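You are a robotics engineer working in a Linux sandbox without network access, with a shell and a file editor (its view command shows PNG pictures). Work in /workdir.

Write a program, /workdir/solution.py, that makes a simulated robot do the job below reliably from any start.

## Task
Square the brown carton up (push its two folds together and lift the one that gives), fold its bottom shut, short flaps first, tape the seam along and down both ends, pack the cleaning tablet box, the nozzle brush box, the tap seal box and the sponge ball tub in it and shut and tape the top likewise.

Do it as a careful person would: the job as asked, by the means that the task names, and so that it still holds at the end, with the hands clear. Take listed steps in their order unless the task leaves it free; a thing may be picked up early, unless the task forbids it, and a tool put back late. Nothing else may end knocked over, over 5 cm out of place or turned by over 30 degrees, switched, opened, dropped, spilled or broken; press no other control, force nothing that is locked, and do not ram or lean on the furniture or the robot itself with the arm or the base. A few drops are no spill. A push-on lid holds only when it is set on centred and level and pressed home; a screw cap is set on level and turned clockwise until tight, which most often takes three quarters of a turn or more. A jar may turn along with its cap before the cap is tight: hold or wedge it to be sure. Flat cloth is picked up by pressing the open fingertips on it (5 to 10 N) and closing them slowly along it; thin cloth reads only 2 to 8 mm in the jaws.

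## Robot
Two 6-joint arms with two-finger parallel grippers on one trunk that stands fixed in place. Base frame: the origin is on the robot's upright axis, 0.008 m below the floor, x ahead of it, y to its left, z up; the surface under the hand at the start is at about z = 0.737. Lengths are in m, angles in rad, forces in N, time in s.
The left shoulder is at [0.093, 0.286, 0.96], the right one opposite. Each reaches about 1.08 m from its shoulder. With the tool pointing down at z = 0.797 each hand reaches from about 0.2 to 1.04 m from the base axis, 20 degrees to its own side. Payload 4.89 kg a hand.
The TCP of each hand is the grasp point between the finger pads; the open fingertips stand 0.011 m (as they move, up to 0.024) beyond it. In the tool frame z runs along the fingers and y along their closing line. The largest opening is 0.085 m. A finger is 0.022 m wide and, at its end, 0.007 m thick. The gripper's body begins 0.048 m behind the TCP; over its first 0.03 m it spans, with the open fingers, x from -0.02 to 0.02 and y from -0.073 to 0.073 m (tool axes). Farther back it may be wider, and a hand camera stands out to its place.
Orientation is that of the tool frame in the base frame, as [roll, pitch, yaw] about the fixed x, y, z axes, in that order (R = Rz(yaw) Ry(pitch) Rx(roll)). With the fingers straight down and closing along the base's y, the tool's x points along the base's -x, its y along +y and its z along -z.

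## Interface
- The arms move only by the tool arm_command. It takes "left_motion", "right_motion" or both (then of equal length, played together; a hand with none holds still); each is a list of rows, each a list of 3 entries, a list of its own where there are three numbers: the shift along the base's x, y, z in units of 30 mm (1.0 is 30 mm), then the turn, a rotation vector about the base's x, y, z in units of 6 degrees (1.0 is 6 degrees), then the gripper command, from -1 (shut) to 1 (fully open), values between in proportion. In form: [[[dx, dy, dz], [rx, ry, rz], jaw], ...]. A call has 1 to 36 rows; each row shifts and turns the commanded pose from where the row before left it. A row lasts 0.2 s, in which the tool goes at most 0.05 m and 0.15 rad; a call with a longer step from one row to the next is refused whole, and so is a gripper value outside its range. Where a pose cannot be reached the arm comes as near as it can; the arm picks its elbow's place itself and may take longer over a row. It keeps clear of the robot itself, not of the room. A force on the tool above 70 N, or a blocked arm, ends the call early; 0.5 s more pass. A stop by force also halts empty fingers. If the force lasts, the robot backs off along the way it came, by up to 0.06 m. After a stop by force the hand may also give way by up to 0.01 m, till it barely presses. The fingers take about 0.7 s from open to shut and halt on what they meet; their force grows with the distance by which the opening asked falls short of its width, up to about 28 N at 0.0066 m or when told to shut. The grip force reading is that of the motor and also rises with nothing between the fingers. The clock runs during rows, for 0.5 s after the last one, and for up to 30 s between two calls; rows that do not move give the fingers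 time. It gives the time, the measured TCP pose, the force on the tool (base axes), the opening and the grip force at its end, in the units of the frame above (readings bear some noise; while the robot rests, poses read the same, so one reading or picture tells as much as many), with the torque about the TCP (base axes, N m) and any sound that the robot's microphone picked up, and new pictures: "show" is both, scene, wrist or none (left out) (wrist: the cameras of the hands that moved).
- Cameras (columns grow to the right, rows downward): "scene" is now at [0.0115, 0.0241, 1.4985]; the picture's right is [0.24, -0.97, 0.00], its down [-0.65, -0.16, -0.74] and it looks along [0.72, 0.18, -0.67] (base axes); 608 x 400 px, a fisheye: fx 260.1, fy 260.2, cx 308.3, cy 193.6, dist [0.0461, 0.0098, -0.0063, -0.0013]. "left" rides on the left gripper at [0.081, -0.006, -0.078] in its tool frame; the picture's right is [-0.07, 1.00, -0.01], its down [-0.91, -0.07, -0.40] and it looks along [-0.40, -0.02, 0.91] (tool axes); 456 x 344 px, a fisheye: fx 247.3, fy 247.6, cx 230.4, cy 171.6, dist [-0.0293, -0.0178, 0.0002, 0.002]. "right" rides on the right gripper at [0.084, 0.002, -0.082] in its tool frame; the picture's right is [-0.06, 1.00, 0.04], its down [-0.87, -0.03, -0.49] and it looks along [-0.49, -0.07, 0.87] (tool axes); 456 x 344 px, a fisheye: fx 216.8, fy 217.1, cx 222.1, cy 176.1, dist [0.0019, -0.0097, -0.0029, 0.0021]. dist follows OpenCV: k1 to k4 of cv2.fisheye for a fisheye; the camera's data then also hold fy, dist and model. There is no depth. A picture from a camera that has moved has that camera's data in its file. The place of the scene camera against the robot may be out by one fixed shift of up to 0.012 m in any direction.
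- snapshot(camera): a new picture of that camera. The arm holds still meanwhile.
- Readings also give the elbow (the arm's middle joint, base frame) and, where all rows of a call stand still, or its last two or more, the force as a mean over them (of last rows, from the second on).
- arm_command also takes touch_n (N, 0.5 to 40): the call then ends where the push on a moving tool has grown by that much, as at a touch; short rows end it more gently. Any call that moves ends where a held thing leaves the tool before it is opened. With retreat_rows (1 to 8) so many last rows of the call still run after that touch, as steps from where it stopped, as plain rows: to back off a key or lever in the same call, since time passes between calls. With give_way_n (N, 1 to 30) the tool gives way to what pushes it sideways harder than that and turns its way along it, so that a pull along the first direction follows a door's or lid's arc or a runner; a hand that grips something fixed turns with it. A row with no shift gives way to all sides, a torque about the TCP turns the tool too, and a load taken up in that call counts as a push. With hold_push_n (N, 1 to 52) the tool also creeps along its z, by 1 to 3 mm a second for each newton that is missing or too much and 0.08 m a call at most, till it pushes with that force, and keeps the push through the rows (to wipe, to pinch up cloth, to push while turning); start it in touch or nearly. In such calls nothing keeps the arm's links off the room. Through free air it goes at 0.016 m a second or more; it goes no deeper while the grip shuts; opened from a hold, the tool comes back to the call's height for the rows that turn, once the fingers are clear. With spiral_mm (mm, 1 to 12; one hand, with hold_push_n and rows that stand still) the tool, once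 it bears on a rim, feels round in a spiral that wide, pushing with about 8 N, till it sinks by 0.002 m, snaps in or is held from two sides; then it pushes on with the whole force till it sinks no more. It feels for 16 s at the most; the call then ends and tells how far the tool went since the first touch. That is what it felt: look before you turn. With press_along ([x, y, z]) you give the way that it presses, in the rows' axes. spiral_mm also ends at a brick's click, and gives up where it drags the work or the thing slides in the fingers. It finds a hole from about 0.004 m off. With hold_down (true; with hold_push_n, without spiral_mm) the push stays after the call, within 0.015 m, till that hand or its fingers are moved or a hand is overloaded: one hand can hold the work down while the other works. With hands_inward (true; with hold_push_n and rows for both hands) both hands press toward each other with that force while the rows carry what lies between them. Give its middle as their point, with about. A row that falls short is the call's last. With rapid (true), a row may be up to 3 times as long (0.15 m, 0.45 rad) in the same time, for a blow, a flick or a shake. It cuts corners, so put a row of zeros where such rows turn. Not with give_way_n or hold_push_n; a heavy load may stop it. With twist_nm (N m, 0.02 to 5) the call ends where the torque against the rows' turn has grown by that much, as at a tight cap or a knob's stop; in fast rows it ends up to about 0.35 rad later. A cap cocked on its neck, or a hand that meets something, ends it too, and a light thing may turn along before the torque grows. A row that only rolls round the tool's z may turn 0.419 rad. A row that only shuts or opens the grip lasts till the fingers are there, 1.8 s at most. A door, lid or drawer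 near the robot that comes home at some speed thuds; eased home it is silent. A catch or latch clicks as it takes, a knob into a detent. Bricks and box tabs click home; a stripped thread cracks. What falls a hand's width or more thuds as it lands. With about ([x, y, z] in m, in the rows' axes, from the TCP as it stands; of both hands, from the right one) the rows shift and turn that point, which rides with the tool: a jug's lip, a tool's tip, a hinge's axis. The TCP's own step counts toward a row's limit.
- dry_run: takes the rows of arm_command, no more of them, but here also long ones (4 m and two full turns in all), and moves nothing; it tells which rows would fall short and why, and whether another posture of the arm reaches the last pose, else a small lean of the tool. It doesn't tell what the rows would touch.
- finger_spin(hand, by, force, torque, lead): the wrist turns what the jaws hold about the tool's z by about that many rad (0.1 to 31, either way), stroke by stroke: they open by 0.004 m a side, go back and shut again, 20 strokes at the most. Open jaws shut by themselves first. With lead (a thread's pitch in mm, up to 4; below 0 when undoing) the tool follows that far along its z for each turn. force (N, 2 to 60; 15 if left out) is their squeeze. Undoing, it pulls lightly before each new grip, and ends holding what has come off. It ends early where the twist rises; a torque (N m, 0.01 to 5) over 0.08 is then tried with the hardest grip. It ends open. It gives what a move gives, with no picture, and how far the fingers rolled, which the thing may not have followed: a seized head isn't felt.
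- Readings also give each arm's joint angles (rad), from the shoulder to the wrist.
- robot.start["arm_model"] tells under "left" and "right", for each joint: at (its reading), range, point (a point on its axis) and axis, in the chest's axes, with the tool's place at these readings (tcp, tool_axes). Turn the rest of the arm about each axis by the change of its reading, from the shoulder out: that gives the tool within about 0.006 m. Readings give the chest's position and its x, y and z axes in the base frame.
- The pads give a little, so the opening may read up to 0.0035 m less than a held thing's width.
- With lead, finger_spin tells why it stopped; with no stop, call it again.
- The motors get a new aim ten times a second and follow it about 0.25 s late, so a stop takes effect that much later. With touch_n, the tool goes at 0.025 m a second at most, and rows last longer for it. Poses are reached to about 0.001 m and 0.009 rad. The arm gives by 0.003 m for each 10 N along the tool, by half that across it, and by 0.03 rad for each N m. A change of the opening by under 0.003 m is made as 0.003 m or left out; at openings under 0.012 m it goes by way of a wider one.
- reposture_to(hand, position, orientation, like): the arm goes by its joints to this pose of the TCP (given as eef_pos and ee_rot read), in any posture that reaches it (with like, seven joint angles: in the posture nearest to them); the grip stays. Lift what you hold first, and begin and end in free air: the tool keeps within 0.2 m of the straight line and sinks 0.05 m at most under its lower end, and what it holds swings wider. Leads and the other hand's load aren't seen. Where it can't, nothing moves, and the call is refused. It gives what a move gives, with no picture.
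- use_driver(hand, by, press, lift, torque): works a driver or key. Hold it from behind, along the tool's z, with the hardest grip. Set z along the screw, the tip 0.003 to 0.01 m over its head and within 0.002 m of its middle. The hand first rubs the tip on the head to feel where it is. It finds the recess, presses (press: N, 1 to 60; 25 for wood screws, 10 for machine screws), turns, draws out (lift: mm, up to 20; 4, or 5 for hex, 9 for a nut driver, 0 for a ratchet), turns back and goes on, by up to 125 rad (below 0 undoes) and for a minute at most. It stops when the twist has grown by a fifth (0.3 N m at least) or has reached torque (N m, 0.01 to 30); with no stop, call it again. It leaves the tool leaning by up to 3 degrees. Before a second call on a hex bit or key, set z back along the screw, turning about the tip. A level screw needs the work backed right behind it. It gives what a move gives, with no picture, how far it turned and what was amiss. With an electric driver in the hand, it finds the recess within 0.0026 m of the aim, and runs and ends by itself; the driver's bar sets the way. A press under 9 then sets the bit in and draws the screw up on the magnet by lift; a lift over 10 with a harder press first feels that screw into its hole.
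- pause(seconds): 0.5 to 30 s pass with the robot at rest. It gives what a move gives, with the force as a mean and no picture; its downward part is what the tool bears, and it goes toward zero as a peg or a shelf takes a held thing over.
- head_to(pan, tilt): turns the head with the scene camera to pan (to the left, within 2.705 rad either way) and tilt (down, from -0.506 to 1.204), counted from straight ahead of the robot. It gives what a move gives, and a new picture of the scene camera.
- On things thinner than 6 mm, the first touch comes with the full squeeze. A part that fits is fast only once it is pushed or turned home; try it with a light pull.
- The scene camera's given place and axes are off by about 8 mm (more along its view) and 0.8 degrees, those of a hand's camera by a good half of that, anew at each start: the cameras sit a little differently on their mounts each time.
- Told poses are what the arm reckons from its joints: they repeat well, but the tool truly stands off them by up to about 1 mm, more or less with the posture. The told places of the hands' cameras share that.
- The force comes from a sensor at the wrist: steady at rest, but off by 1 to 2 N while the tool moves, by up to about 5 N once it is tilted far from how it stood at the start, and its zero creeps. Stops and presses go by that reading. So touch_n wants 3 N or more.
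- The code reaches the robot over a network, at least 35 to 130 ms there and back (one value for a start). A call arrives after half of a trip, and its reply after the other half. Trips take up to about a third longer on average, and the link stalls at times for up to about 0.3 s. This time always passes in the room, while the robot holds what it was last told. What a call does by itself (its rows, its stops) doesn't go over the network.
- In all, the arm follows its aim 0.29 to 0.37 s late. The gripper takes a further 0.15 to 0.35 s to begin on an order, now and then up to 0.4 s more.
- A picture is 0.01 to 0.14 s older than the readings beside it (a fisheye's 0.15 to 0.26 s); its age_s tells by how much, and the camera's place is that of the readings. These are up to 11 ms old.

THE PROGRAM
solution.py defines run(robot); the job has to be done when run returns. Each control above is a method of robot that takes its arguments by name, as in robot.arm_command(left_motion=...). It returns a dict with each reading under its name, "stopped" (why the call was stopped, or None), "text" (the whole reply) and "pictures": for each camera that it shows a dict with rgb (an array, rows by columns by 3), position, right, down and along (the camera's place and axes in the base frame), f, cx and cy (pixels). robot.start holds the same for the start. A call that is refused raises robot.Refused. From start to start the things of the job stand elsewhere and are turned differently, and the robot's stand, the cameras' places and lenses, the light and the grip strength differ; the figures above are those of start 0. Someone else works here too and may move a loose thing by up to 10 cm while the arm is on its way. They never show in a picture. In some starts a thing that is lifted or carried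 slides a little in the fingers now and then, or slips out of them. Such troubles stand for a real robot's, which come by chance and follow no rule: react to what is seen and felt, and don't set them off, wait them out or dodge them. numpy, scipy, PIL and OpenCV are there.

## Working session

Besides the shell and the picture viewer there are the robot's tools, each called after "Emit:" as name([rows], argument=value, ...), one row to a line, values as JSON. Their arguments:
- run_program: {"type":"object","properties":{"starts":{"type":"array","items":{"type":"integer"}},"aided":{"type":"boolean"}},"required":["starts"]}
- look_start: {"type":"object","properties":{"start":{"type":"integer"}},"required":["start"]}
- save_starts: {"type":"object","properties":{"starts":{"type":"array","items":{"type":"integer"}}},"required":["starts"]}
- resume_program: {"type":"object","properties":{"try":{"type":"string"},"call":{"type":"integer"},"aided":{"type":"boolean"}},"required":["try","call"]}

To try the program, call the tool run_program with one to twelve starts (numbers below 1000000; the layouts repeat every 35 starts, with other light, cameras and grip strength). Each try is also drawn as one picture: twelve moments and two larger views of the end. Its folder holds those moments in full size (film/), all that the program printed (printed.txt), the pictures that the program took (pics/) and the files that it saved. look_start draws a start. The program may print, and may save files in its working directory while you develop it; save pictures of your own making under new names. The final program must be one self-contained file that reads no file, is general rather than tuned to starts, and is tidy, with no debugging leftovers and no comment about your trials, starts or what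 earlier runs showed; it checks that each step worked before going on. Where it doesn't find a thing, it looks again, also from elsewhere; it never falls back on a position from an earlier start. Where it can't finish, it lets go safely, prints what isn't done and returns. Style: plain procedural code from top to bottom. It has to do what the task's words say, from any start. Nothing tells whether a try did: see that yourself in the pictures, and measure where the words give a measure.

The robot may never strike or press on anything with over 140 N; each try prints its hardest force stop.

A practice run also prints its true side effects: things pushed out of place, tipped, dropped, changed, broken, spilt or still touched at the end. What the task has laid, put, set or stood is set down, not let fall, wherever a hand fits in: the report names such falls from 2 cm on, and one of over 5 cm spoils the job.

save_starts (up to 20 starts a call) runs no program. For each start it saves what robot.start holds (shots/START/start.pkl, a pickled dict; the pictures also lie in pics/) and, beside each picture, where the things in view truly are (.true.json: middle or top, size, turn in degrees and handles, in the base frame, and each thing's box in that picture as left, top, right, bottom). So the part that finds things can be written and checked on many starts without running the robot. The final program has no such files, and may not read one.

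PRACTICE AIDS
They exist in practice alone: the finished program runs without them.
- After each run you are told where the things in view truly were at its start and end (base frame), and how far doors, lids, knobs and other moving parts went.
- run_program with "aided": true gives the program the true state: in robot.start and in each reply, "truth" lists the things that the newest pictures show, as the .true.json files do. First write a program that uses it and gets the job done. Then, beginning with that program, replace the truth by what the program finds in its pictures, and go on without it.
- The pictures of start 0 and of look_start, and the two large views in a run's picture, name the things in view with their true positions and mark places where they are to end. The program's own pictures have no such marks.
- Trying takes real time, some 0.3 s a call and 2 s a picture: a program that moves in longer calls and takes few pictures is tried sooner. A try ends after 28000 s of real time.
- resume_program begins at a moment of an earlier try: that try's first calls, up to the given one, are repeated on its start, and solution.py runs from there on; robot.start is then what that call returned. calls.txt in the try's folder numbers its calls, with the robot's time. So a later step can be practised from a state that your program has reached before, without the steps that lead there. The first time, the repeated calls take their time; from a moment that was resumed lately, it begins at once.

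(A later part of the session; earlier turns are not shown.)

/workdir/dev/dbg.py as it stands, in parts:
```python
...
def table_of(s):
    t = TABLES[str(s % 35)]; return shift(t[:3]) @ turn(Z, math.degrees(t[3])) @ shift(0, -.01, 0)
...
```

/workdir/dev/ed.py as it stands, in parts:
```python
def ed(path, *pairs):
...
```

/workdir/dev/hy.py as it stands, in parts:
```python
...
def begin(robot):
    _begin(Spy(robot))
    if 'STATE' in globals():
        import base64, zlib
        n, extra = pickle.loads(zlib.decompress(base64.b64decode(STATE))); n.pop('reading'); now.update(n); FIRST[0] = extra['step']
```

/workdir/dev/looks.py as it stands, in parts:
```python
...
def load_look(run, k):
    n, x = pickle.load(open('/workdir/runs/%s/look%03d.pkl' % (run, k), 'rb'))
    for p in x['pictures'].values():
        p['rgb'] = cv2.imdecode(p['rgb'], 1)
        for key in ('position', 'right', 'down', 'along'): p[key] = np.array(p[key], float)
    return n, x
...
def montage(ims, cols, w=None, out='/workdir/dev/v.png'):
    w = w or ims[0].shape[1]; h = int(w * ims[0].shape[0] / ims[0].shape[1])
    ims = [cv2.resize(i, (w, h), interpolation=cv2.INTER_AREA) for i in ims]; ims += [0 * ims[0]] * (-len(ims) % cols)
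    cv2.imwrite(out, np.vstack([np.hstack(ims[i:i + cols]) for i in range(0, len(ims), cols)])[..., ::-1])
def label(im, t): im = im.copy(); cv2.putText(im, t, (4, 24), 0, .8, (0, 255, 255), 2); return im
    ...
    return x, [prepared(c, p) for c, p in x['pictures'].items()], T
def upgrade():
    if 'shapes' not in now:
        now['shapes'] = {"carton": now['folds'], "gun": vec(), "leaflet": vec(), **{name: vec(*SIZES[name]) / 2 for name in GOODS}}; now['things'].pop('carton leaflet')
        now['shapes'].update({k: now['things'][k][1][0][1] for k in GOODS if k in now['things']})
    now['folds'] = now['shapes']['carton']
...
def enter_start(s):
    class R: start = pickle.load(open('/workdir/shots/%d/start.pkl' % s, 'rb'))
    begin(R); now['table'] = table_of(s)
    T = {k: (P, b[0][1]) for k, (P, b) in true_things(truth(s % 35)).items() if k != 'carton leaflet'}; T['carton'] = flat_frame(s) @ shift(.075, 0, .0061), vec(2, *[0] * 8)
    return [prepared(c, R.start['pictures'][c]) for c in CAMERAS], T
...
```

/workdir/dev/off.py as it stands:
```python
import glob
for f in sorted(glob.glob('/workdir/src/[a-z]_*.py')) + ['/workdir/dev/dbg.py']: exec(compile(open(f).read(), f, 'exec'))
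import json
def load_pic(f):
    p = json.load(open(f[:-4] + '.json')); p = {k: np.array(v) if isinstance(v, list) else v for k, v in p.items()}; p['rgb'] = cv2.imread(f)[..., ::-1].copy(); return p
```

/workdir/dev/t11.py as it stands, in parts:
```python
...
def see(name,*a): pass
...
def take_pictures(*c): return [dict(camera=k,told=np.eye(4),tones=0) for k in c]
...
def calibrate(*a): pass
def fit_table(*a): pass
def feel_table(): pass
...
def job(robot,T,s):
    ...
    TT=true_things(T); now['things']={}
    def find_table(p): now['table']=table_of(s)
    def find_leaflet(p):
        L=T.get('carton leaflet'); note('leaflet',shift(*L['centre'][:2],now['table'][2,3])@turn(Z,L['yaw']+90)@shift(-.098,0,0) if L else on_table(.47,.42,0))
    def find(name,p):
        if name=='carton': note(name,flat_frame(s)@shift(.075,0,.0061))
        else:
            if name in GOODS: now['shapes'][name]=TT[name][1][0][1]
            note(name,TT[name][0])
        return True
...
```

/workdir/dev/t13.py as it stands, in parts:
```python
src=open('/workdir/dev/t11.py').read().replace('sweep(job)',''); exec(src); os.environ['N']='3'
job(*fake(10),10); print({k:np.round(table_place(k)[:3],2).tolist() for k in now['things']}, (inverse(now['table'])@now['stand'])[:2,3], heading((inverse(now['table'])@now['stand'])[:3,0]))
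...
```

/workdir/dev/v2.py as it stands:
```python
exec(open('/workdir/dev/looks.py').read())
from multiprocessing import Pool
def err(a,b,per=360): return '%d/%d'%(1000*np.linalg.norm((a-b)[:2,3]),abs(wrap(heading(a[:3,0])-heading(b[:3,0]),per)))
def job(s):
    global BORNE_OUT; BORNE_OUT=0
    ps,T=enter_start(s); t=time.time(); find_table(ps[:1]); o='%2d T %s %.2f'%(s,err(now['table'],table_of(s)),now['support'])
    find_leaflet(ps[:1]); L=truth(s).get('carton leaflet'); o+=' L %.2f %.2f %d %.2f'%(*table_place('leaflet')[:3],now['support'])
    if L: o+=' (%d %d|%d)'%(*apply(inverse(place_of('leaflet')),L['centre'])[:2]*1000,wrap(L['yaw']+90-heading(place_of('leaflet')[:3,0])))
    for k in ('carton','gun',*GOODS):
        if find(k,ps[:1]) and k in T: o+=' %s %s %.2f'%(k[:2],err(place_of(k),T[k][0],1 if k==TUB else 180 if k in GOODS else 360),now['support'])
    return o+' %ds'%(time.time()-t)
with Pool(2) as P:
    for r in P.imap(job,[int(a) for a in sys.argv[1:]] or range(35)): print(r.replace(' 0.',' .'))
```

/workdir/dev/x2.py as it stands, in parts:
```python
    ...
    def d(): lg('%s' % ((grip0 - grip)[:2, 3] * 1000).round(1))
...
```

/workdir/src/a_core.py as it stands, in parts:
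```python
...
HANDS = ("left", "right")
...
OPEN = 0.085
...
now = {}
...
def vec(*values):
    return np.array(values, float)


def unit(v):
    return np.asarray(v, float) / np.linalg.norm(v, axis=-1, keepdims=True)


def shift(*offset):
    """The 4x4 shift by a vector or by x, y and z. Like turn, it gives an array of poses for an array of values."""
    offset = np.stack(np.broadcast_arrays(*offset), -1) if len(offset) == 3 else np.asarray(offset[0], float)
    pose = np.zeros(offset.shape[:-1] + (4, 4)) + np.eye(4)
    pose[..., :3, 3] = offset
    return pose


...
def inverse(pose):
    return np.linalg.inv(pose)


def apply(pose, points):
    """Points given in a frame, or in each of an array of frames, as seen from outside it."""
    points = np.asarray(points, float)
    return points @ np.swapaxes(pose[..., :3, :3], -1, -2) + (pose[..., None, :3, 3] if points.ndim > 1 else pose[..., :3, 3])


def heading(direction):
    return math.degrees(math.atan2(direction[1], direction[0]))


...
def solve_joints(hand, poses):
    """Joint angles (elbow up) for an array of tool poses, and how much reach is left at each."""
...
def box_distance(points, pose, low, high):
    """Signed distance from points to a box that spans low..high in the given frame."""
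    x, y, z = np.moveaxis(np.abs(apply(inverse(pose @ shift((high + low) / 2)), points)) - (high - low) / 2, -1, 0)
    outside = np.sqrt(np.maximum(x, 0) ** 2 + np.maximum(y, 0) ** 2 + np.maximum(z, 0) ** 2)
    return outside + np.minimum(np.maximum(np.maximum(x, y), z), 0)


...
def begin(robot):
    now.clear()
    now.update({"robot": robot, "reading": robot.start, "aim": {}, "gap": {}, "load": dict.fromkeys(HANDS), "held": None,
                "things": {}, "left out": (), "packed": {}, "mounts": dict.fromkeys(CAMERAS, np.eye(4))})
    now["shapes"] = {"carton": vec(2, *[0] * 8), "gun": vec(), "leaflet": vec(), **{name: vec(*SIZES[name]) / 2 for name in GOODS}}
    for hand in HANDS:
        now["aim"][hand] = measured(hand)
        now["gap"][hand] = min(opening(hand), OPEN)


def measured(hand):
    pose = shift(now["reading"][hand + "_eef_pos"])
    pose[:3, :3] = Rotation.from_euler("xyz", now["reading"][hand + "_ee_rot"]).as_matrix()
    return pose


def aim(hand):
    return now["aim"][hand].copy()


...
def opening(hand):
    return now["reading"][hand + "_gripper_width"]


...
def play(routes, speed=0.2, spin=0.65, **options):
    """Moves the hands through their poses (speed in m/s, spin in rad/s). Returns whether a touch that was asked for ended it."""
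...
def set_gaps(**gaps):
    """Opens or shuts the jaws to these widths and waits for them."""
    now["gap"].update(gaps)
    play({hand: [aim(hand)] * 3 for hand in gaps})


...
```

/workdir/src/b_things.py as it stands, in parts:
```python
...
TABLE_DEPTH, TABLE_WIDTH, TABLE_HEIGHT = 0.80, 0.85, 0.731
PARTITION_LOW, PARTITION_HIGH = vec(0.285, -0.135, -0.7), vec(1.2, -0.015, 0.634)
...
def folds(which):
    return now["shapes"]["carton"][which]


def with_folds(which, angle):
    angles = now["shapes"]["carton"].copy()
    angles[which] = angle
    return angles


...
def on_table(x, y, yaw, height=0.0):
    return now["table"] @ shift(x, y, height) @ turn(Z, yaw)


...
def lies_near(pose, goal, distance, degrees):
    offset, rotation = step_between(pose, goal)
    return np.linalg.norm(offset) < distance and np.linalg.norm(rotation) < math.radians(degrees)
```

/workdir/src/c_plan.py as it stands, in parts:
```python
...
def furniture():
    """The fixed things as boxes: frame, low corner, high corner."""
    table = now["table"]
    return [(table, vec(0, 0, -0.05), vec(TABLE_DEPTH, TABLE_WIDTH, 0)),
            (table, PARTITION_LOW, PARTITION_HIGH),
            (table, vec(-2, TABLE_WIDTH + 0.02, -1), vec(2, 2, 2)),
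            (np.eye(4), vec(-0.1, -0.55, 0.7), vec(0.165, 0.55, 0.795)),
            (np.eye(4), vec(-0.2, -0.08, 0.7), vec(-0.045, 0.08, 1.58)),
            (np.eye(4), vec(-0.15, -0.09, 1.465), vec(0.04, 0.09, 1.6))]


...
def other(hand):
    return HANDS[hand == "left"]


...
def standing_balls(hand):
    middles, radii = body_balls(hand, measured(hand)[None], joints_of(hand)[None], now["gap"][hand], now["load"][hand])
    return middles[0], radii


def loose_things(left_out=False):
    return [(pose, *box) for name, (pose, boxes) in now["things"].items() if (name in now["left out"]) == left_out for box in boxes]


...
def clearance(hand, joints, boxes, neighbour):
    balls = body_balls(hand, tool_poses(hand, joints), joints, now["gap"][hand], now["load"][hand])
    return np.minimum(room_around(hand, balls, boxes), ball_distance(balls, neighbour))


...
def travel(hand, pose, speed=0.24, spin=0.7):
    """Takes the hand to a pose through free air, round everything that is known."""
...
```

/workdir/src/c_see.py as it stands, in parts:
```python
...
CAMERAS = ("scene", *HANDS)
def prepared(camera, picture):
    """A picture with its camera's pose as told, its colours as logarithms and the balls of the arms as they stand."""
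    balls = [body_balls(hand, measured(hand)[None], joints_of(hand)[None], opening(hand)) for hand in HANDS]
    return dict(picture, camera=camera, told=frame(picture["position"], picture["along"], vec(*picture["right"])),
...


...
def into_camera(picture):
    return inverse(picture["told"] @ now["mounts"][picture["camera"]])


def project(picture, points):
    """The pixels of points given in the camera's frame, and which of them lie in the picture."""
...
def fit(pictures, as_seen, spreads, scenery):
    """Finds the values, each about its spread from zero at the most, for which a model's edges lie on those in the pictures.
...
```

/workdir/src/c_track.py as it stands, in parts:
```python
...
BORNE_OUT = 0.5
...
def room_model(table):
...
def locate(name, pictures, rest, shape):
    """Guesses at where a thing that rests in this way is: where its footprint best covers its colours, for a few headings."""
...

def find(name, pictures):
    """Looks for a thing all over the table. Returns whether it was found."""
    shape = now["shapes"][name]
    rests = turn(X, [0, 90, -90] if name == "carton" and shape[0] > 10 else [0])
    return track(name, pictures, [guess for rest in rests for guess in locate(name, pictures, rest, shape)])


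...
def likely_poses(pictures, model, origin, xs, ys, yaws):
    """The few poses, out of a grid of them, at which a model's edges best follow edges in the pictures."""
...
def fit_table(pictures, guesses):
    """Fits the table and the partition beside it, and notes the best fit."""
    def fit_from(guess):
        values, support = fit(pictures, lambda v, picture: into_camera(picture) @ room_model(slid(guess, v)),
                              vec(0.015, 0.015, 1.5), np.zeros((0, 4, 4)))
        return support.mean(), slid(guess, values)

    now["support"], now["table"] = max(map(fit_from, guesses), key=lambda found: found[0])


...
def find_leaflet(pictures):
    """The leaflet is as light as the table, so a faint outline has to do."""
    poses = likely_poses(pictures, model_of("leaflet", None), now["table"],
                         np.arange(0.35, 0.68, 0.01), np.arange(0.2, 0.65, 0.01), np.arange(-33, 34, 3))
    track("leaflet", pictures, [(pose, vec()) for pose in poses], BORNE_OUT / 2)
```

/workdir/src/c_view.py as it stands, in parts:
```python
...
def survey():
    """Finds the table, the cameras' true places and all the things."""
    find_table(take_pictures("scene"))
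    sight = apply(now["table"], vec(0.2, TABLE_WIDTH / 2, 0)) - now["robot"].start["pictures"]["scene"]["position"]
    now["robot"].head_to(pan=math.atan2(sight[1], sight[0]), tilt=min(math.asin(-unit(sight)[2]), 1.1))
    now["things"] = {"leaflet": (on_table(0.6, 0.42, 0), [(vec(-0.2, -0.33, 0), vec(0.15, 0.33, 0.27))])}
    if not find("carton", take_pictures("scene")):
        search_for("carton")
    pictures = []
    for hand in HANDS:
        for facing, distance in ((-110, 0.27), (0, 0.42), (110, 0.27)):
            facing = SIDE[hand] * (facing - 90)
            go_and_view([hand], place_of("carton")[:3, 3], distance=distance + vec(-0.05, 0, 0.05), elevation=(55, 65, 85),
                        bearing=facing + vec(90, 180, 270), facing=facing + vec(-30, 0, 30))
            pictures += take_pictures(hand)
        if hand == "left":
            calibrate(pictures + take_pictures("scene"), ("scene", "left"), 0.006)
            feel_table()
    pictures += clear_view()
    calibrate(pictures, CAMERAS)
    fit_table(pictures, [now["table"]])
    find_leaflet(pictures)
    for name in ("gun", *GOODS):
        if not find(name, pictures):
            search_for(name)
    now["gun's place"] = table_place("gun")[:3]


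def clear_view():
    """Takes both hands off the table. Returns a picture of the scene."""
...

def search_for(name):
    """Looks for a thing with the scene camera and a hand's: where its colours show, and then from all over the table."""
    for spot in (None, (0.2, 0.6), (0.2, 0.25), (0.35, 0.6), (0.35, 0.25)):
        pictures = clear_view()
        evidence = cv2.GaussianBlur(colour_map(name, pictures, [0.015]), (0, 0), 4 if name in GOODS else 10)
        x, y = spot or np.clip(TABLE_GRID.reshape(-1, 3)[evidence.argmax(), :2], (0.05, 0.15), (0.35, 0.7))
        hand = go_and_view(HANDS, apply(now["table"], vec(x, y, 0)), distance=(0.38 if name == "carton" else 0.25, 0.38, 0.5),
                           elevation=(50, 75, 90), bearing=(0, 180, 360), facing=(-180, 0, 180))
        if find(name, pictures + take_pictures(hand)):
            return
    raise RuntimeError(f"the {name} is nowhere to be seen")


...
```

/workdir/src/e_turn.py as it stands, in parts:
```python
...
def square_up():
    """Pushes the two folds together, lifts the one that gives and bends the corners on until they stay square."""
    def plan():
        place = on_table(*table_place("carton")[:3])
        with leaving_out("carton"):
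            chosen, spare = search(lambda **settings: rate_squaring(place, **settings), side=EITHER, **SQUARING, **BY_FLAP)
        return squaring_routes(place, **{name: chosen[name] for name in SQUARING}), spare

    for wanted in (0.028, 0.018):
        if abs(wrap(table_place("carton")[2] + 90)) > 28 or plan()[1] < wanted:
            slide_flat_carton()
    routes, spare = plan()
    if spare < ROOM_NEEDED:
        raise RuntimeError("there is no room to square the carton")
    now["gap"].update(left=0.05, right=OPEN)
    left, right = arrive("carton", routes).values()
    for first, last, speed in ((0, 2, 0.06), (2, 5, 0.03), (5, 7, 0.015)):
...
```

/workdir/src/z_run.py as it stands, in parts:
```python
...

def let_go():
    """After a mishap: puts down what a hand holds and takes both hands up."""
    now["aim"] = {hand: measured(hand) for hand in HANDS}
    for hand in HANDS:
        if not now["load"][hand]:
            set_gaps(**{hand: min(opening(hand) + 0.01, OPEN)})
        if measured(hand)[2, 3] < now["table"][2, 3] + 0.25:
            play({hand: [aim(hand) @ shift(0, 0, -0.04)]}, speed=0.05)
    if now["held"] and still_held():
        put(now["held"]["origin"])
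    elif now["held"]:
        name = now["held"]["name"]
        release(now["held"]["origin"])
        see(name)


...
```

View /workdir/dev/v.png

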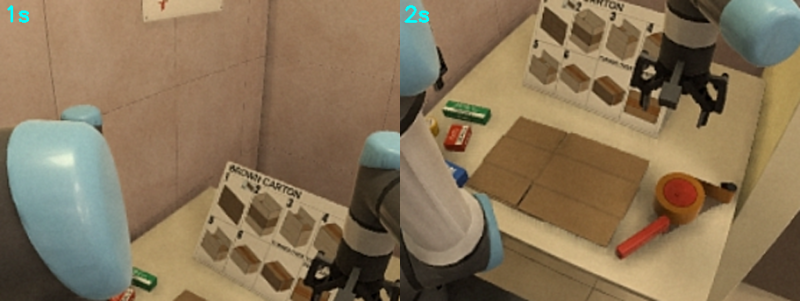

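```bash
cd /workdir && export OMP_NUM_THREADS=1 OPENBLAS_NUM_THREADS=1 && cat > dev/v8.py <<'E'
exec(open('/workdir/dev/looks.py').read())
from multiprocessing import Pool
def err(a,b): d=(inverse(b)@a); return '%d,%d/%d'%(*1000*d[:2,3],heading(d[:3,0]))
def job(a):
    if isinstance(a,int): ps,T=enter_start(a); s=a
    else: n,x=load_look(*a); now.update(n); ps=[prepared(c,p) for c,p in x['pictures'].items()]; s=int(a[0].split('start')[1])
    t=time.time(); find_table(ps[:1]); return '%s %s %.2f'%(a if s is a else '%d:%d'%(s,a[1]),err(now['table'],table_of(s)),now['support'])
with Pool(2) as P: print(*P.map(job,[(r,k) for r in ('085_start10','085_start19','085_start34','085_start92') for k in (1,2)]+list(range(35))),sep=' | ')
E
time python3 dev/v8.py; cat runs/085_start92/printed.txt | cut -c1-200 | head -20
```

```text
10:1 58,-15/0 0.48 | 10:2 3,-5/0 0.63 | 19:1 9,-13/1 0.62 | 19:2 14,0/0 0.62 | 34:1 3,2/0 0.61 | 34:2 4,1/0 0.55 | 92:1 -8,-2/0 0.55 | 92:2 -4,-4/0 0.48 | 0 3,6/0 0.74 | 1 0,0/0 0.68 | 2 -9,4/0 0.72 | 3 -6,5/0 0.61 | 4 -4,8/0 0.67 | 5 -13,9/-1 0.51 | 6 -5,4/0 0.68 | 7 -4,3/0 0.72 | 8 -1,5/0 0.70 | 9 -1,2/0 0.62 | 10 76,-41/1 0.49 | 11 -5,4/0 0.67 | 12 9,-2/0 0.71 | 13 -3,5/0 0.63 | 14 0,5/0 0.61 | 15 -5,4/0 0.68 | 16 0,3/0 0.70 | 17 -1,5/0 0.65 | 18 0,4/0 0.69 | 19 9,-13/1 0.62 | 20 -4,7/0 0.66 | 21 -7,7/0 0.71 | 22 -2,8/0 0.72 | 23 -8,8/0 0.69 | 24 -1,7/0 0.69 | 25 -1,4/0 0.64 | 26 0,5/0 0.67 | 27 -5,3/0 0.67 | 28 -4,7/0 0.65 | 29 -5,4/0 0.66 | 30 0,7/0 0.60 | 31 -2,7/0 0.67 | 32 1,1/0 0.54 | 33 1,-6/0 0.69 | 34 3,2/0 0.61
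S0@1   L2 car 0.46
  L4 car 0.35
  L6 car 0.37
  L8 car 0.31
  L10 car 0.37
  L12 car 0.29
[41] L12 survey/search_for Trouble while finding the things: the carton is nowhere to be seen
  L14 car 0.46
  L16 car 0.34
  L18 car 0.37
  L20 car 0.30
  L22 car 0.33
  L24 car 0.26
[83] L24 survey/search_for Trouble while finding the things: the carton is nowhere to be seen
  L26 car 0.46
  L28 car 0.35
  L30 car 0.37
  L32 car 0.31
  L34 car 0.37
  L36 car 0.30
real	1m19.563s
user	2m12.964s
sys	0m6.127s
```

Emit:
save_starts(starts=[100,101,102,103,104,105,106,107,108,109,110,111,112,113,114,115,116,117,118,119])

```text
shots/100: start.pkl, pics/000_scene.true.json, pics/000_right.true.json, pics/000_left.true.json
shots/101: start.pkl, pics/000_scene.true.json, pics/000_right.true.json, pics/000_left.true.json
shots/102: start.pkl, pics/000_scene.true.json, pics/000_right.true.json, pics/000_left.true.json
shots/103: start.pkl, pics/000_scene.true.json, pics/000_right.true.json, pics/000_left.true.json
shots/104: start.pkl, pics/000_scene.true.json, pics/000_right.true.json, pics/000_left.true.json
shots/105: start.pkl, pics/000_scene.true.json, pics/000_right.true.json, pics/000_left.true.json
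shots/106: start.pkl, pics/000_scene.true.json, pics/000_right.true.json, pics/000_left.true.json
shots/107: start.pkl, pics/000_scene.true.json, pics/000_right.true.json, pics/000_left.true.json
shots/108: start.pkl, pics/000_scene.true.json, pics/000_right.true.json, pics/000_left.true.json
shots/109: start.pkl, pics/000_scene.true.json, pics/000_right.true.json, pics/000_left.true.json
shots/110: start.pkl, pics/000_scene.true.json, pics/000_right.true.json, pics/000_left.true.json
shots/111: start.pkl, pics/000_scene.true.json, pics/000_right.true.json, pics/000_left.true.json
shots/112: start.pkl, pics/000_scene.true.json, pics/000_right.true.json, pics/000_left.true.json
shots/113: start.pkl, pics/000_scene.true.json, pics/000_right.true.json, pics/000_left.true.json
shots/114: start.pkl, pics/000_scene.true.json, pics/000_right.true.json, pics/000_left.true.json
shots/115: start.pkl, pics/000_scene.true.json, pics/000_right.true.json, pics/000_left.true.json
shots/116: start.pkl, pics/000_scene.true.json, pics/000_right.true.json, pics/000_left.true.json
shots/117: start.pkl, pics/000_scene.true.json, pics/000_right.true.json, pics/000_left.true.json
shots/118: start.pkl, pics/000_scene.true.json, pics/000_right.true.json, pics/000_left.true.json
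shots/119: start.pkl, pics/000_scene.true.json, pics/000_right.true.json, pics/000_left.true.json
```

Emit:
save_starts(starts=[120,121,122,123,124,125,126,127,128,129,130,131,132,133,134,135,136,137,138,92])

```text
shots/120: start.pkl, pics/000_scene.true.json, pics/000_right.true.json, pics/000_left.true.json
shots/121: start.pkl, pics/000_scene.true.json, pics/000_right.true.json, pics/000_left.true.json
shots/122: start.pkl, pics/000_scene.true.json, pics/000_right.true.json, pics/000_left.true.json
shots/123: start.pkl, pics/000_scene.true.json, pics/000_right.true.json, pics/000_left.true.json
shots/124: start.pkl, pics/000_scene.true.json, pics/000_right.true.json, pics/000_left.true.json
shots/125: start.pkl, pics/000_scene.true.json, pics/000_right.true.json, pics/000_left.true.json
shots/126: start.pkl, pics/000_scene.true.json, pics/000_right.true.json, pics/000_left.true.json
shots/127: start.pkl, pics/000_scene.true.json, pics/000_right.true.json, pics/000_left.true.json
shots/128: start.pkl, pics/000_scene.true.json, pics/000_right.true.json, pics/000_left.true.json
shots/129: start.pkl, pics/000_scene.true.json, pics/000_right.true.json, pics/000_left.true.json
shots/130: start.pkl, pics/000_scene.true.json, pics/000_right.true.json, pics/000_left.true.json
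shots/131: start.pkl, pics/000_scene.true.json, pics/000_right.true.json, pics/000_left.true.json
shots/132: start.pkl, pics/000_scene.true.json, pics/000_right.true.json, pics/000_left.true.json
shots/133: start.pkl, pics/000_scene.true.json, pics/000_right.true.json, pics/000_left.true.json
shots/134: start.pkl, pics/000_scene.true.json, pics/000_right.true.json, pics/000_left.true.json
shots/135: start.pkl, pics/000_scene.true.json, pics/000_right.true.json, pics/000_left.true.json
shots/136: start.pkl, pics/000_scene.true.json, pics/000_right.true.json, pics/000_left.true.json
shots/137: start.pkl, pics/000_scene.true.json, pics/000_right.true.json, pics/000_left.true.json
shots/138: start.pkl, pics/000_scene.true.json, pics/000_right.true.json, pics/000_left.true.json
shots/92: start.pkl, pics/000_scene.true.json, pics/000_right.true.json, pics/000_left.true.json
```

```bash
cd /workdir && export OMP_NUM_THREADS=1 OPENBLAS_NUM_THREADS=1 && sed -n 40,61p dev/looks.py; cat dev/lay.py | head -20; cat dev/off.py; cat > dev/v9.py <<'E'
exec(open('/workdir/dev/looks.py').read())
ims=[]
for s in [22,92]+list(range(100,122)):
    ps,T=enter_start(s); p=ps[0]; c=project(p,apply(into_camera(p)@table_of(s%35),[(.22,.5,0)]))[0][0]
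    ims.append(label(cv2.getRectSubPix(p['rgb'],(200,140),tuple(map(float,c))),str(s)))
montage(ims,6)
E
python3 dev/v9.py
```

```text
    import os; f = '/workdir/runs/%s/mounts.pkl' % run
    if not os.path.exists(f):
        P = []
        for k in range(2, min(count(run), 30) + 1):
            x, ps, T = enter(run, k)
            if 'carton' in T and not now['held']: P += [dict(p, m=T['carton'][0] @ model_of('carton', T['carton'][1])) for p in ps]
        M = {}
        for c in CAMERAS:
            v, q = fit([p for p in P if p['camera'] == c], lambda v, p: inverse(p['told'] @ mount_of(v)) @ p['m'], vec(*[.006] * 3, *[.01] * 3) * (1 + (c == 'scene')), room_model(now['table']))
            M[c] = mount_of(v); print(run, c, (v[:3] * 1000).round(1), np.degrees(v[3:]).round(2), q.round(2))
        pickle.dump(M, open(f, 'wb'))
    return pickle.load(open(f, 'rb'))
sys.path.insert(0, '/workdir/dev'); from lay import truth
def enter_start(s):
    class R: start = pickle.load(open('/workdir/shots/%d/start.pkl' % s, 'rb'))
    begin(R); now['table'] = table_of(s)
    T = {k: (P, b[0][1]) for k, (P, b) in true_things(truth(s % 35)).items() if k != 'carton leaflet'}; T['carton'] = flat_frame(s) @ shift(.075, 0, .0061), vec(2, *[0] * 8)
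    return [prepared(c, R.start['pictures'][c]) for c in CAMERAS], T
import os, warnings; warnings.simplefilter('ignore')
def runname(a): return os.path.basename(sorted(glob.glob('/workdir/runs/%s*' % a))[0])
def enter_cal(run, k):
    return enter(run, k, load_look(run, k)[0]['mounts'])
import json, glob, numpy as np, cv2, math
T = json.load(open('/workdir/dev/tables.json'))
def truth(s):
    out = {}
    for f in glob.glob('/workdir/shots/%d/pics/*.true.json' % s):
        d = json.load(open(f))
        for t in (d if isinstance(d, list) else d.get('things', d)): out[t['name'].replace('brown carton ', '')] = t
    return out
if __name__ == '__main__':
    tiles = []
    for s in range(35):
        t = T[str(s)]; c, n = math.cos(t[3]), math.sin(t[3]); Rm = np.array([[c, -n], [n, c]])
        S = 170; im = np.full((235, 228, 3), 255, np.uint8)
        tp = lambda p: np.int32(np.round(np.stack([(0.87 - p[..., 1]) * S, (0.72 - p[..., 0]) * S], -1)))
        b2t = lambda p: (np.array(p)[..., :2] - t[:2]) @ Rm
        cv2.polylines(im, [tp(np.array([[0, 0], [.8, 0], [.8, .84], [0, .84]]))], True, (0, 0, 0))
        cv2.fillPoly(im, [tp(np.array([[.28, -.14], [1.2, -.14], [1.2, -.025], [.28, -.025]]))], (120, 120, 120))
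        def rect(c0, yaw, x0, x1, y0, y1, col):
            a = math.radians(yaw); R = np.array([[math.cos(a), -math.sin(a)], [math.sin(a), math.cos(a)]])
            cv2.fillPoly(im, [tp(b2t(np.array([[x0, y0], [x1, y0], [x1, y1], [x0, y1]]) @ R.T + c0[:2]))], col)
import glob
for f in sorted(glob.glob('/workdir/src/[a-z]_*.py')) + ['/workdir/dev/dbg.py']: exec(compile(open(f).read(), f, 'exec'))
import json
def load_pic(f):
    p = json.load(open(f[:-4] + '.json')); p = {k: np.array(v) if isinstance(v, list) else v for k, v in p.items()}; p['rgb'] = cv2.imread(f)[..., ::-1].copy(); return p
```

View /workdir/dev/v.png

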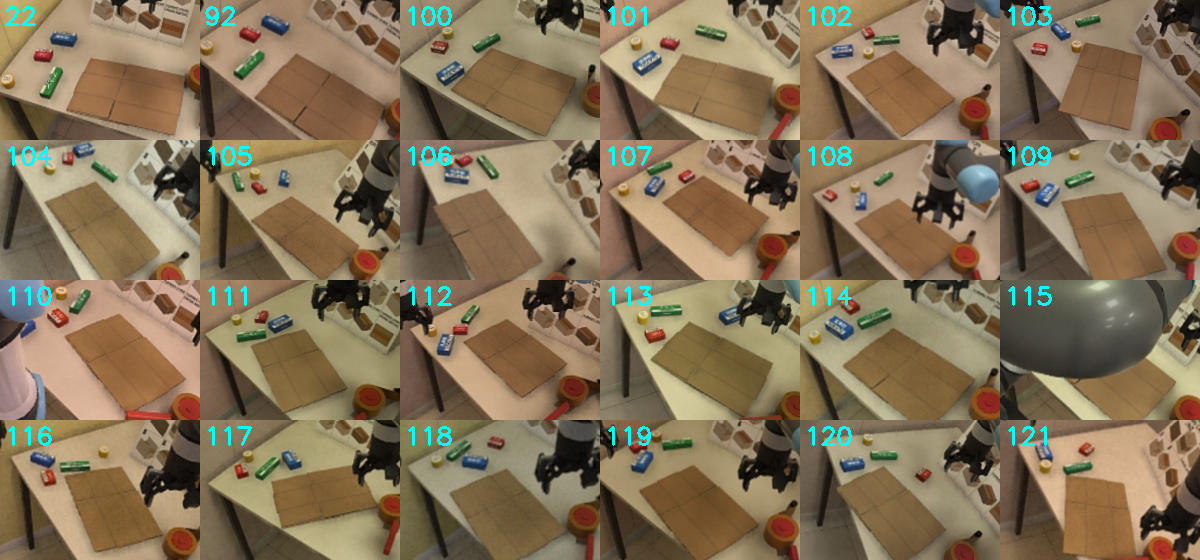

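```bash
cd /workdir && export OMP_NUM_THREADS=1 OPENBLAS_NUM_THREADS=1 && timeout 570 python3 dev/v2.py 92 $(seq 100 138) | sed -E 's/ L [^ ]+ [^ ]+ [^ ]+ / L /; s/ [0-9]+s$//'
```

```text
92 T 8/0 .54 L .48 (78 -28|1) gu 15/0 .71 ta 40/3 .61 cl 40/1 .67 sp 39/0 .59 no 33/0 .54
100 T 34/1 .51 L .43 (6 105|4) gu 17/0 .73 ta 47/77 .57 cl 34/0 .83 sp 43/0 .73 no 37/0 .69
101 T 8/0 .51 L .46 (84 -32|0) ca 24/1 .53 gu 14/0 .66 ta 33/10 .62 cl 26/86 .51 sp 39/0 .63 no 33/1 .78
102 T 12/1 .72 L .22 ca 3/0 .74 gu 3/1 .73 ta 8/1 .79 cl 6/0 .85 sp 5/0 .52 no 6/1 .76
103 T 8/0 .58 L .40 (92 -2|9) ca 8/0 .70 gu 7/0 .74 ta 19/85 .55 cl 6/3 .64 sp 7/0 .53 no 14/1 .62
104 T 18/1 .61 L .41 ca 6/0 .56 gu 4/1 .76 ta 10/3 .66 cl 9/6 .78 sp 10/0 .54 no 5/5 .62
105 T 16/0 .66 L .57 ca 21/0 .60 gu 21/0 .74 ta 23/1 .59 cl 23/0 .67 sp 39/0 .62 no 26/0 .57
106 T 16/0 .67 L .46 (106 14|0) ca 9/0 .66 gu 12/1 .79 ta 4/2 .71 cl 36/81 .61 no 2/1 .84
107 T 14/0 .69 L .11 ca 8/0 .69 gu 5/0 .66 ta 7/3 .79 cl 7/2 .76 sp 6/0 .56 no 10/1 .56
108 T 34/0 .62 L .21 ca 12/0 .62 gu 8/0 .69 ta 12/3 .72 cl 10/4 .55 sp 9/0 .52 no 8/4 .54
109 T 8/0 .64 L .18 ca 15/0 .73 gu 16/0 .72 ta 23/5 .57 cl 20/0 .77 sp 21/0 .58 no 19/0 .81
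110 T 19/0 .65 L .47 ca 18/0 .75 gu 15/0 .62 ta 26/75 .72 no 18/0 .81
111 T 44/0 .60 L .43 ca 26/0 .71 gu 23/0 .71 ta 33/2 .72 cl 32/3 .84 sp 35/0 .75 no 31/6 .68
112 T 38/1 .58 L .49 (113 -35|0) ca 16/0 .73 gu 19/0 .63 ta 13/6 .51 cl 11/1 .81 sp 10/0 .79 no 11/1 .83
113 T 23/0 .65 L .05 (-7 278|14) ca 20/178 .52 gu 16/0 .69 ta 28/1 .59 cl 31/10 .71 sp 34/0 .57 no 32/0 .85
114 T 22/0 .67 L .30 ca 3/178 .58 gu 6/1 .73 ta 9/8 .80 cl 8/1 .84 sp 10/0 .63 no 9/0 .82
115 T 7/1 .66 L .43 gu 18/1 .69
116 T 22/0 .61 L .22 ca 29/1 .69 gu 29/0 .82 ta 29/3 .76 cl 29/1 .64 sp 34/0 .55 no 31/2 .86
117 T 26/0 .56 L .30 ca 25/0 .54 gu 16/0 .68 ta 38/1 .66 cl 34/0 .66 sp 44/0 .79 no 36/0 .83
118 T 15/0 .61 L .38 ca 12/179 .59 gu 19/0 .78 ta 33/58 .61 cl 24/2 .65 no 26/2 .84
119 T 49/1 .60 L .28 ca 29/178 .62 gu 30/0 .75 ta 48/2 .80 cl 41/2 .55 sp 50/0 .69 no 45/1 .71
120 T 17/0 .69 L .36 (119 -20|2) ca 14/0 .76 gu 16/1 .74 ta 15/7 .66 cl 14/0 .63 sp 15/0 .55 no 16/7 .59
121 T 16/0 .73 L .50 ca 7/0 .66 gu 78/148 .77 ta 14/23 .56 cl 15/2 .59 sp 14/0 .64 no 10/1 .65
122 T 21/0 .81 L .62 ca 7/0 .72 gu 5/0 .60 ta 7/75 .55 cl 9/0 .58 sp 13/0 .53 no 10/1 .70
123 T 31/1 .74 L .07 ca 11/1 .63 gu 11/0 .79 ta 14/5 .77 cl 16/3 .79 sp 18/0 .66 no 15/1 .84
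124 T 36/0 .70 L .25 ca 12/179 .64 gu 14/0 .85 ta 16/77 .54 cl 14/0 .65 sp 13/0 .71 no 12/0 .70
125 T 9/0 .64 L .29 (-123 27|-5) ca 17/0 .65 gu 16/0 .76 ta 38/80 .57 cl 24/4 .71 sp 33/0 .58 no 26/0 .78
126 T 19/0 .75 L .40 ca 8/0 .74 gu 4/0 .67 ta 9/9 .70 sp 7/0 .58 no 6/0 .81
127 T 23/0 .67 L .32 (114 -26|0) ca 15/0 .77 gu 16/0 .73 ta 14/3 .61 cl 14/1 .67 sp 15/0 .54 no 14/0 .55
128 T 6/0 .67 L .52 ca 8/0 .72 gu 1/0 .63 cl 12/1 .85 sp 10/0 .64 no 10/1 .59
129 T 13/0 .75 L .29 (41 183|-3) ca 10/0 .65 gu 10/1 .75 ta 21/9 .83 cl 15/3 .59 sp 21/0 .56 no 19/0 .80
130 T 9/0 .60 L .50 (84 -35|0) ca 20/179 .59 gu 20/0 .71 ta 46/87 .55 cl 32/1 .61 sp 35/0 .52 no 36/1 .64
131 T 8/0 .67 L .15 ca 11/178 .57 gu 16/0 .62 ta 9/3 .56 cl 9/0 .63 sp 10/0 .71 no 11/2 .62
132 T 16/1 .58 L .05 ca 19/1 .77 gu 18/0 .65 ta 23/3 .61 cl 18/3 .80 sp 18/0 .55 no 19/0 .68
133 T 15/0 .71 L .16 ca 12/178 .61 gu 19/0 .74 ta 5/2 .59 cl 6/0 .65 sp 10/0 .55 no 14/0 .68
134 T 25/0 .65 L .20 ca 27/0 .73 gu 24/1 .71 ta 42/88 .58 cl 30/2 .58 sp 28/0 .59 no 31/8 .63
135 T 16/0 .56 L .53 ca 12/179 .51 gu 17/0 .77 ta 32/85 .57 cl 23/1 .82 sp 30/0 .69 no 28/1 .70
136 T 17/0 .66 L .40 (109 8|0) ca 12/0 .73 gu 7/0 .72 ta 13/7 .72 cl 15/3 .83 sp 14/0 .62 no 13/0 .85
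137 T 13/0 .73 L .13 ca 6/0 .77 gu 71/162 .89 ta 1/7 .77 cl 1/0 .88 sp 0/0 .56 no 1/0 .77
138 T 21/1 .69 L .35 (88 -21|8) ca 12/0 .74 gu 14/0 .71 ta 10/85 .53 cl 14/0 .60 no 16/0 .60
```

```bash
cd /workdir && export OMP_NUM_THREADS=1 OPENBLAS_NUM_THREADS=1 && python3 - <<'E'
import sys; sys.path.insert(0,'dev')
from ed import ed
ed('src/c_track.py',
'def find(name, pictures):','def find(name, pictures, needed=BORNE_OUT):',
'in locate(name, pictures, rest, shape)])','in locate(name, pictures, rest, shape)], needed)',
'"""Fits the table and the partition beside it, and notes the best fit."""','"""Fits the table and the partition beside it, and notes the best fit. Returns how well the pictures bear it out."""',
('    now["support"], now["table"] = max','def find_leaflet'),'''    support, now["table"] = max(map(fit_from, guesses), key=lambda found: found[0])
    return support


def find_table():
    """Turns the head toward the table, till two pictures agree on where it stands."""
    before = np.eye(4)
    for aside in (0.1, -0.15, 0.3, -0.3, 0.6, -0.6, 0):
        pictures = take_pictures("scene")
        guesses = likely_poses(pictures, room_model(np.eye(4)), shift(0, 0, TABLE_HEIGHT),
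                               np.arange(0.05, 0.55, 0.02), np.arange(-0.55, 0.15, 0.02), np.arange(-80, 20, 2.5))
        found = fit_table(pictures, guesses) > 0.8 * BORNE_OUT and lies_near(now["table"], before, 0.03, 3)
        before = now["table"]
        sight = apply(now["table"], vec(0.2, TABLE_WIDTH / 2, 0)) - pictures[0]["position"]
        now["robot"].head_to(pan=math.atan2(sight[1], sight[0]) + aside * (not found), tilt=min(math.asin(-unit(sight)[2]), 1.1))
        if found:
            return
    raise RuntimeError("the table is nowhere to be seen")


''',
'"""The leaflet is as light as the table, so a faint outline has to do."""','"""The leaflet is as light as the table, so a faint outline has to do."""',
'BORNE_OUT / 2)','BORNE_OUT / 3)')
ed('src/c_view.py',
('    find_table(take_pictures','    now["things"] = {'),'    find_table()\n',
'''    if not find("carton", take_pictures("scene")):
        search_for("carton")
''','''    if now["doubt"]:
        travel("right", shift(now["table"][:3, :3] @ vec(-0.08, 0.08, 0)) @ aim("right"))
    if not find("carton", clear_view(), 0.6 * BORNE_OUT):
        search_for("carton", BORNE_OUT / 2)
''',
'''            calibrate(pictures + take_pictures("scene"), ("scene", "left"), 0.006)
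            feel_table()
''','''            calibrate(pictures, ("scene", "left"), 0.006)
            fit_table(pictures, [now["table"]])
            feel_table()
''',
'''    pictures += clear_view()
    calibrate(pictures, CAMERAS)
    fit_table(pictures, [now["table"]])
''','''    pictures[:1] = clear_view()
    calibrate(pictures, CAMERAS)
    fit_table(pictures, [now["table"]])
    now["doubt"] = 0
''',
'''    if not find("carton", clear_view(), 0.6 * BORNE_OUT):
        search_for("carton", BORNE_OUT / 2)
    pictures = []
''','''    pictures = clear_view()
    if not find("carton", pictures, 0.6 * BORNE_OUT):
        search_for("carton", BORNE_OUT / 2)
''',
'def search_for(name):','def search_for(name, needed=BORNE_OUT):','find(name, pictures + take_pictures(hand)):','find(name, pictures + take_pictures(hand), needed):')
ed('src/c_plan.py','''    """The fixed things as boxes: frame, low corner, high corner."""
    table = now["table"]
''','''    """The fixed things as boxes: frame, low corner, high corner. They are larger while the cameras are in doubt."""
    table, doubt = now["table"], now["doubt"]
''','(table, PARTITION_LOW, PARTITION_HIGH),','(table, PARTITION_LOW - doubt, PARTITION_HIGH + doubt),','TABLE_WIDTH + 0.02, -1)','TABLE_WIDTH + 0.02 - doubt, -1)')
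ed('src/a_core.py','"mounts": dict.fromkeys(CAMERAS, np.eye(4))})','"mounts": dict.fromkeys(CAMERAS, np.eye(4)), "doubt": 0.03})')
ed('src/z_run.py',('def let_go','    if now["held"] and still'),'''def back_off(hand):
    """Draws a hand straight back, or up if it points down, till it is clear of everything."""
    way = Z if aim(hand)[2, 2] < -0.9 else -aim(hand)[:3, 2]
    poses = shift(np.outer(np.arange(0, 0.23, 0.02), way)) @ aim(hand)
    joints, reach = solve_joints(hand, poses)
    room = clearance(hand, joints, furniture() + loose_things(), standing_balls(other(hand))).min(1)
    play({hand: [poses[np.where(reach > 0, np.minimum(room, 0.015), -1).argmax()]]}, speed=0.06)


def let_go():
    """After a mishap: takes both hands off the work and puts down what one of them holds."""
    now["aim"] = {hand: measured(hand) for hand in HANDS}
    for hand in HANDS:
        if not now["load"][hand]:
            set_gaps(**{hand: min(opening(hand) + 0.01, OPEN)})
        back_off(hand)
'''))
ed('src/e_turn.py','''    for wanted in (0.028, 0.018):''','''    if folds(0) > 10:
        see("carton", *[with_folds(0, angle) for angle in (2, 30, 60)])
    if abs(folds(0) - 90) < 15:
        return
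    for wanted in (0.028, 0.018):''')
ed('dev/t11.py','def find_table(p):','def find_table():','def find(name,p):','def find(name,p,*a):')
ed('dev/hy.py',"now.update(n); FIRST","now.update({'doubt': 0, **n}); FIRST")
ed('dev/looks.py',"def upgrade():\n","def upgrade():\n    now.setdefault('doubt', 0)\n")
E
sed -n '/^def survey/,/^def clear_view/p' src/c_view.py; Q=.022 N=1 timeout 570 python3 dev/t11.py > dev/sweep.txt; dev/sw.sh dev/sweep.txt
```

```text
def survey():
    """Finds the table, the cameras' true places and all the things."""
    find_table(take_pictures("scene"))
    sight = apply(now["table"], vec(0.2, TABLE_WIDTH / 2, 0)) - now["robot"].start["pictures"]["scene"]["position"]
    now["robot"].head_to(pan=math.atan2(sight[1], sight[0]), tilt=min(math.asin(-unit(sight)[2]), 1.1))
    now["things"] = {"leaflet": (on_table(0.6, 0.42, 0), [(vec(-0.2, -0.33, 0), vec(0.15, 0.33, 0.27))])}
    if not find("carton", take_pictures("scene")):
        search_for("carton")
    pictures = []
    for hand in HANDS:
        for facing, distance in ((-110, 0.27), (0, 0.42), (110, 0.27)):
            facing = SIDE[hand] * (facing - 90)
            go_and_view([hand], place_of("carton")[:3, 3], distance=distance + vec(-0.05, 0, 0.05), elevation=(55, 65, 85),
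                        bearing=facing + vec(90, 180, 270), facing=facing + vec(-30, 0, 30))
            pictures += take_pictures(hand)
        if hand == "left":
            calibrate(pictures + take_pictures("scene"), ("scene", "left"), 0.006)
            feel_table()
    pictures += clear_view()
    calibrate(pictures, CAMERAS)
    fit_table(pictures, [now["table"]])
    find_leaflet(pictures)
    for name in ("gun", *GOODS):
        if not find(name, pictures):
            search_for(name)
    now["gun's place"] = table_place("gun")[:3]


def clear_view():
# 0 # 1 # 2 # 3 # 4 # 5 # 6 # 7 # 8 # 9 #10 #11 #12 #13 #14 #15 #16 #17 #18 #19 #20 #21 #22 #23 #24 #25 #26 #27 #28 #29 #30 #31 #32 #33 #34   File "<stdin>", line 83
    '''))
        ^
SyntaxError: unmatched ')'
```

```bash
cd /workdir && export OMP_NUM_THREADS=1 OPENBLAS_NUM_THREADS=1 && grep -c doubt src/*.py | grep -v ':0'; cat > /tmp/e1.py <<'E'
import sys; sys.path.insert(0,'dev')
from ed import ed
ed('src/c_track.py',
'def find(name, pictures):','def find(name, pictures, needed=BORNE_OUT):',
'in locate(name, pictures, rest, shape)])','in locate(name, pictures, rest, shape)], needed)',
'"""Fits the table and the partition beside it, and notes the best fit."""','"""Fits the table and the partition beside it, and notes the best fit. Returns how well the pictures bear it out."""',
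('    now["support"], now["table"] = max','def find_leaflet'),'''    support, now["table"] = max(map(fit_from, guesses), key=lambda found: found[0])
    return support


def find_table():
    """Turns the head toward the table, till two pictures agree on where it stands."""
    before = np.eye(4)
    for aside in (0.1, -0.15, 0.3, -0.3, 0.6, -0.6, 0):
        pictures = take_pictures("scene")
        guesses = likely_poses(pictures, room_model(np.eye(4)), shift(0, 0, TABLE_HEIGHT),
                               np.arange(0.05, 0.55, 0.02), np.arange(-0.55, 0.15, 0.02), np.arange(-80, 20, 2.5))
        found = fit_table(pictures, guesses) > 0.8 * BORNE_OUT and lies_near(now["table"], before, 0.03, 3)
        before = now["table"]
        sight = apply(now["table"], vec(0.2, TABLE_WIDTH / 2, 0)) - pictures[0]["position"]
        now["robot"].head_to(pan=math.atan2(sight[1], sight[0]) + aside * (not found), tilt=min(math.asin(-unit(sight)[2]), 1.1))
        if found:
            return
    raise RuntimeError("the table is nowhere to be seen")


''',
'BORNE_OUT / 2)','BORNE_OUT / 3)')
ed('src/c_view.py',
('    find_table(take_pictures','    for hand in HANDS:'),'''    find_table()
    now["things"] = {"leaflet": (on_table(0.6, 0.42, 0), [(vec(-0.2, -0.33, 0), vec(0.15, 0.33, 0.27))])}
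    if box_distance(standing_balls("right")[0], *furniture()[1]).min() < 0.12:
        play({"right": [shift(now["table"][:3, :3] @ vec(-0.08, 0.08, 0)) @ aim("right")]})
    pictures = clear_view()
    if not find("carton", pictures, 0.6 * BORNE_OUT):
        search_for("carton", BORNE_OUT / 2)
''',
'''            calibrate(pictures + take_pictures("scene"), ("scene", "left"), 0.006)
''','''            calibrate(pictures, ("scene", "left"), 0.006)
            fit_table(pictures, [now["table"]])
''',
'''    pictures += clear_view()
    calibrate(pictures, CAMERAS)
    fit_table(pictures, [now["table"]])
''','''    pictures[:1] = clear_view()
    calibrate(pictures, CAMERAS)
    fit_table(pictures, [now["table"]])
    now["doubt"] = 0
''',
'def search_for(name):','def search_for(name, needed=BORNE_OUT):','find(name, pictures + take_pictures(hand)):','find(name, pictures + take_pictures(hand), needed):')
ed('src/c_plan.py','''    """The fixed things as boxes: frame, low corner, high corner."""
    table = now["table"]
''','''    """The fixed things as boxes: frame, low corner, high corner. They are larger while the cameras are in doubt."""
    table, doubt = now["table"], now["doubt"]
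''','(table, PARTITION_LOW, PARTITION_HIGH),','(table, PARTITION_LOW - doubt, PARTITION_HIGH + doubt),','TABLE_WIDTH + 0.02, -1)','TABLE_WIDTH + 0.02 - doubt, -1)')
ed('src/a_core.py','"mounts": dict.fromkeys(CAMERAS, np.eye(4))})','"mounts": dict.fromkeys(CAMERAS, np.eye(4)), "doubt": 0.03})')
ed('src/z_run.py',('def let_go','    if now["held"] and still'),'''def back_off(hand):
    """Draws a hand straight back, or up if it points down, till it is clear of everything."""
    way = Z if aim(hand)[2, 2] < -0.9 else -aim(hand)[:3, 2]
    poses = shift(np.outer(np.arange(0, 0.23, 0.02), way)) @ aim(hand)
    joints, reach = solve_joints(hand, poses)
    room = clearance(hand, joints, furniture() + loose_things(), standing_balls(other(hand))).min(1)
    play({hand: [poses[np.where(reach > 0, np.minimum(room, 0.015), -1).argmax()]]}, speed=0.06)


def let_go():
    """After a mishap: takes both hands off the work and puts down what one of them holds."""
    now["aim"] = {hand: measured(hand) for hand in HANDS}
    for hand in HANDS:
        if not now["load"][hand]:
            set_gaps(**{hand: min(opening(hand) + 0.01, OPEN)})
        back_off(hand)
''')
ed('src/e_turn.py','''    for wanted in (0.028, 0.018):''','''    if folds(0) > 10:
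        see("carton", *[with_folds(0, angle) for angle in (2, 30, 60)])
    if abs(folds(0) - 90) < 15:
        return
    for wanted in (0.028, 0.018):''')
ed('dev/t11.py','def find_table(p):','def find_table():','def find(name,p):','def find(name,p,*a):')
ed('dev/hy.py',"now.update(n); FIRST","now.update({'doubt': 0, **n}); FIRST")
ed('dev/looks.py',"def upgrade():\n","def upgrade():\n    now.setdefault('doubt', 0)\n")
E
python3 /tmp/e1.py && Q=.022 N=1 timeout 570 python3 dev/t11.py > dev/sweep.txt; dev/sw.sh dev/sweep.txt; dev/mk.sh dev/hy.py
```

```text
# 0 # 1 # 2 # 3 # 4 # 5 # 6 # 7 # 8 # 9 
  [10] model: ['right reach -0.002'] travel 229#10 #11 #12 #13 #14 #15 #16 #17 #18 #19 #20 #21 #22 #23 #24 #25 #26 #27 #28 #29 #30 #31 #32 #33 #34 
```

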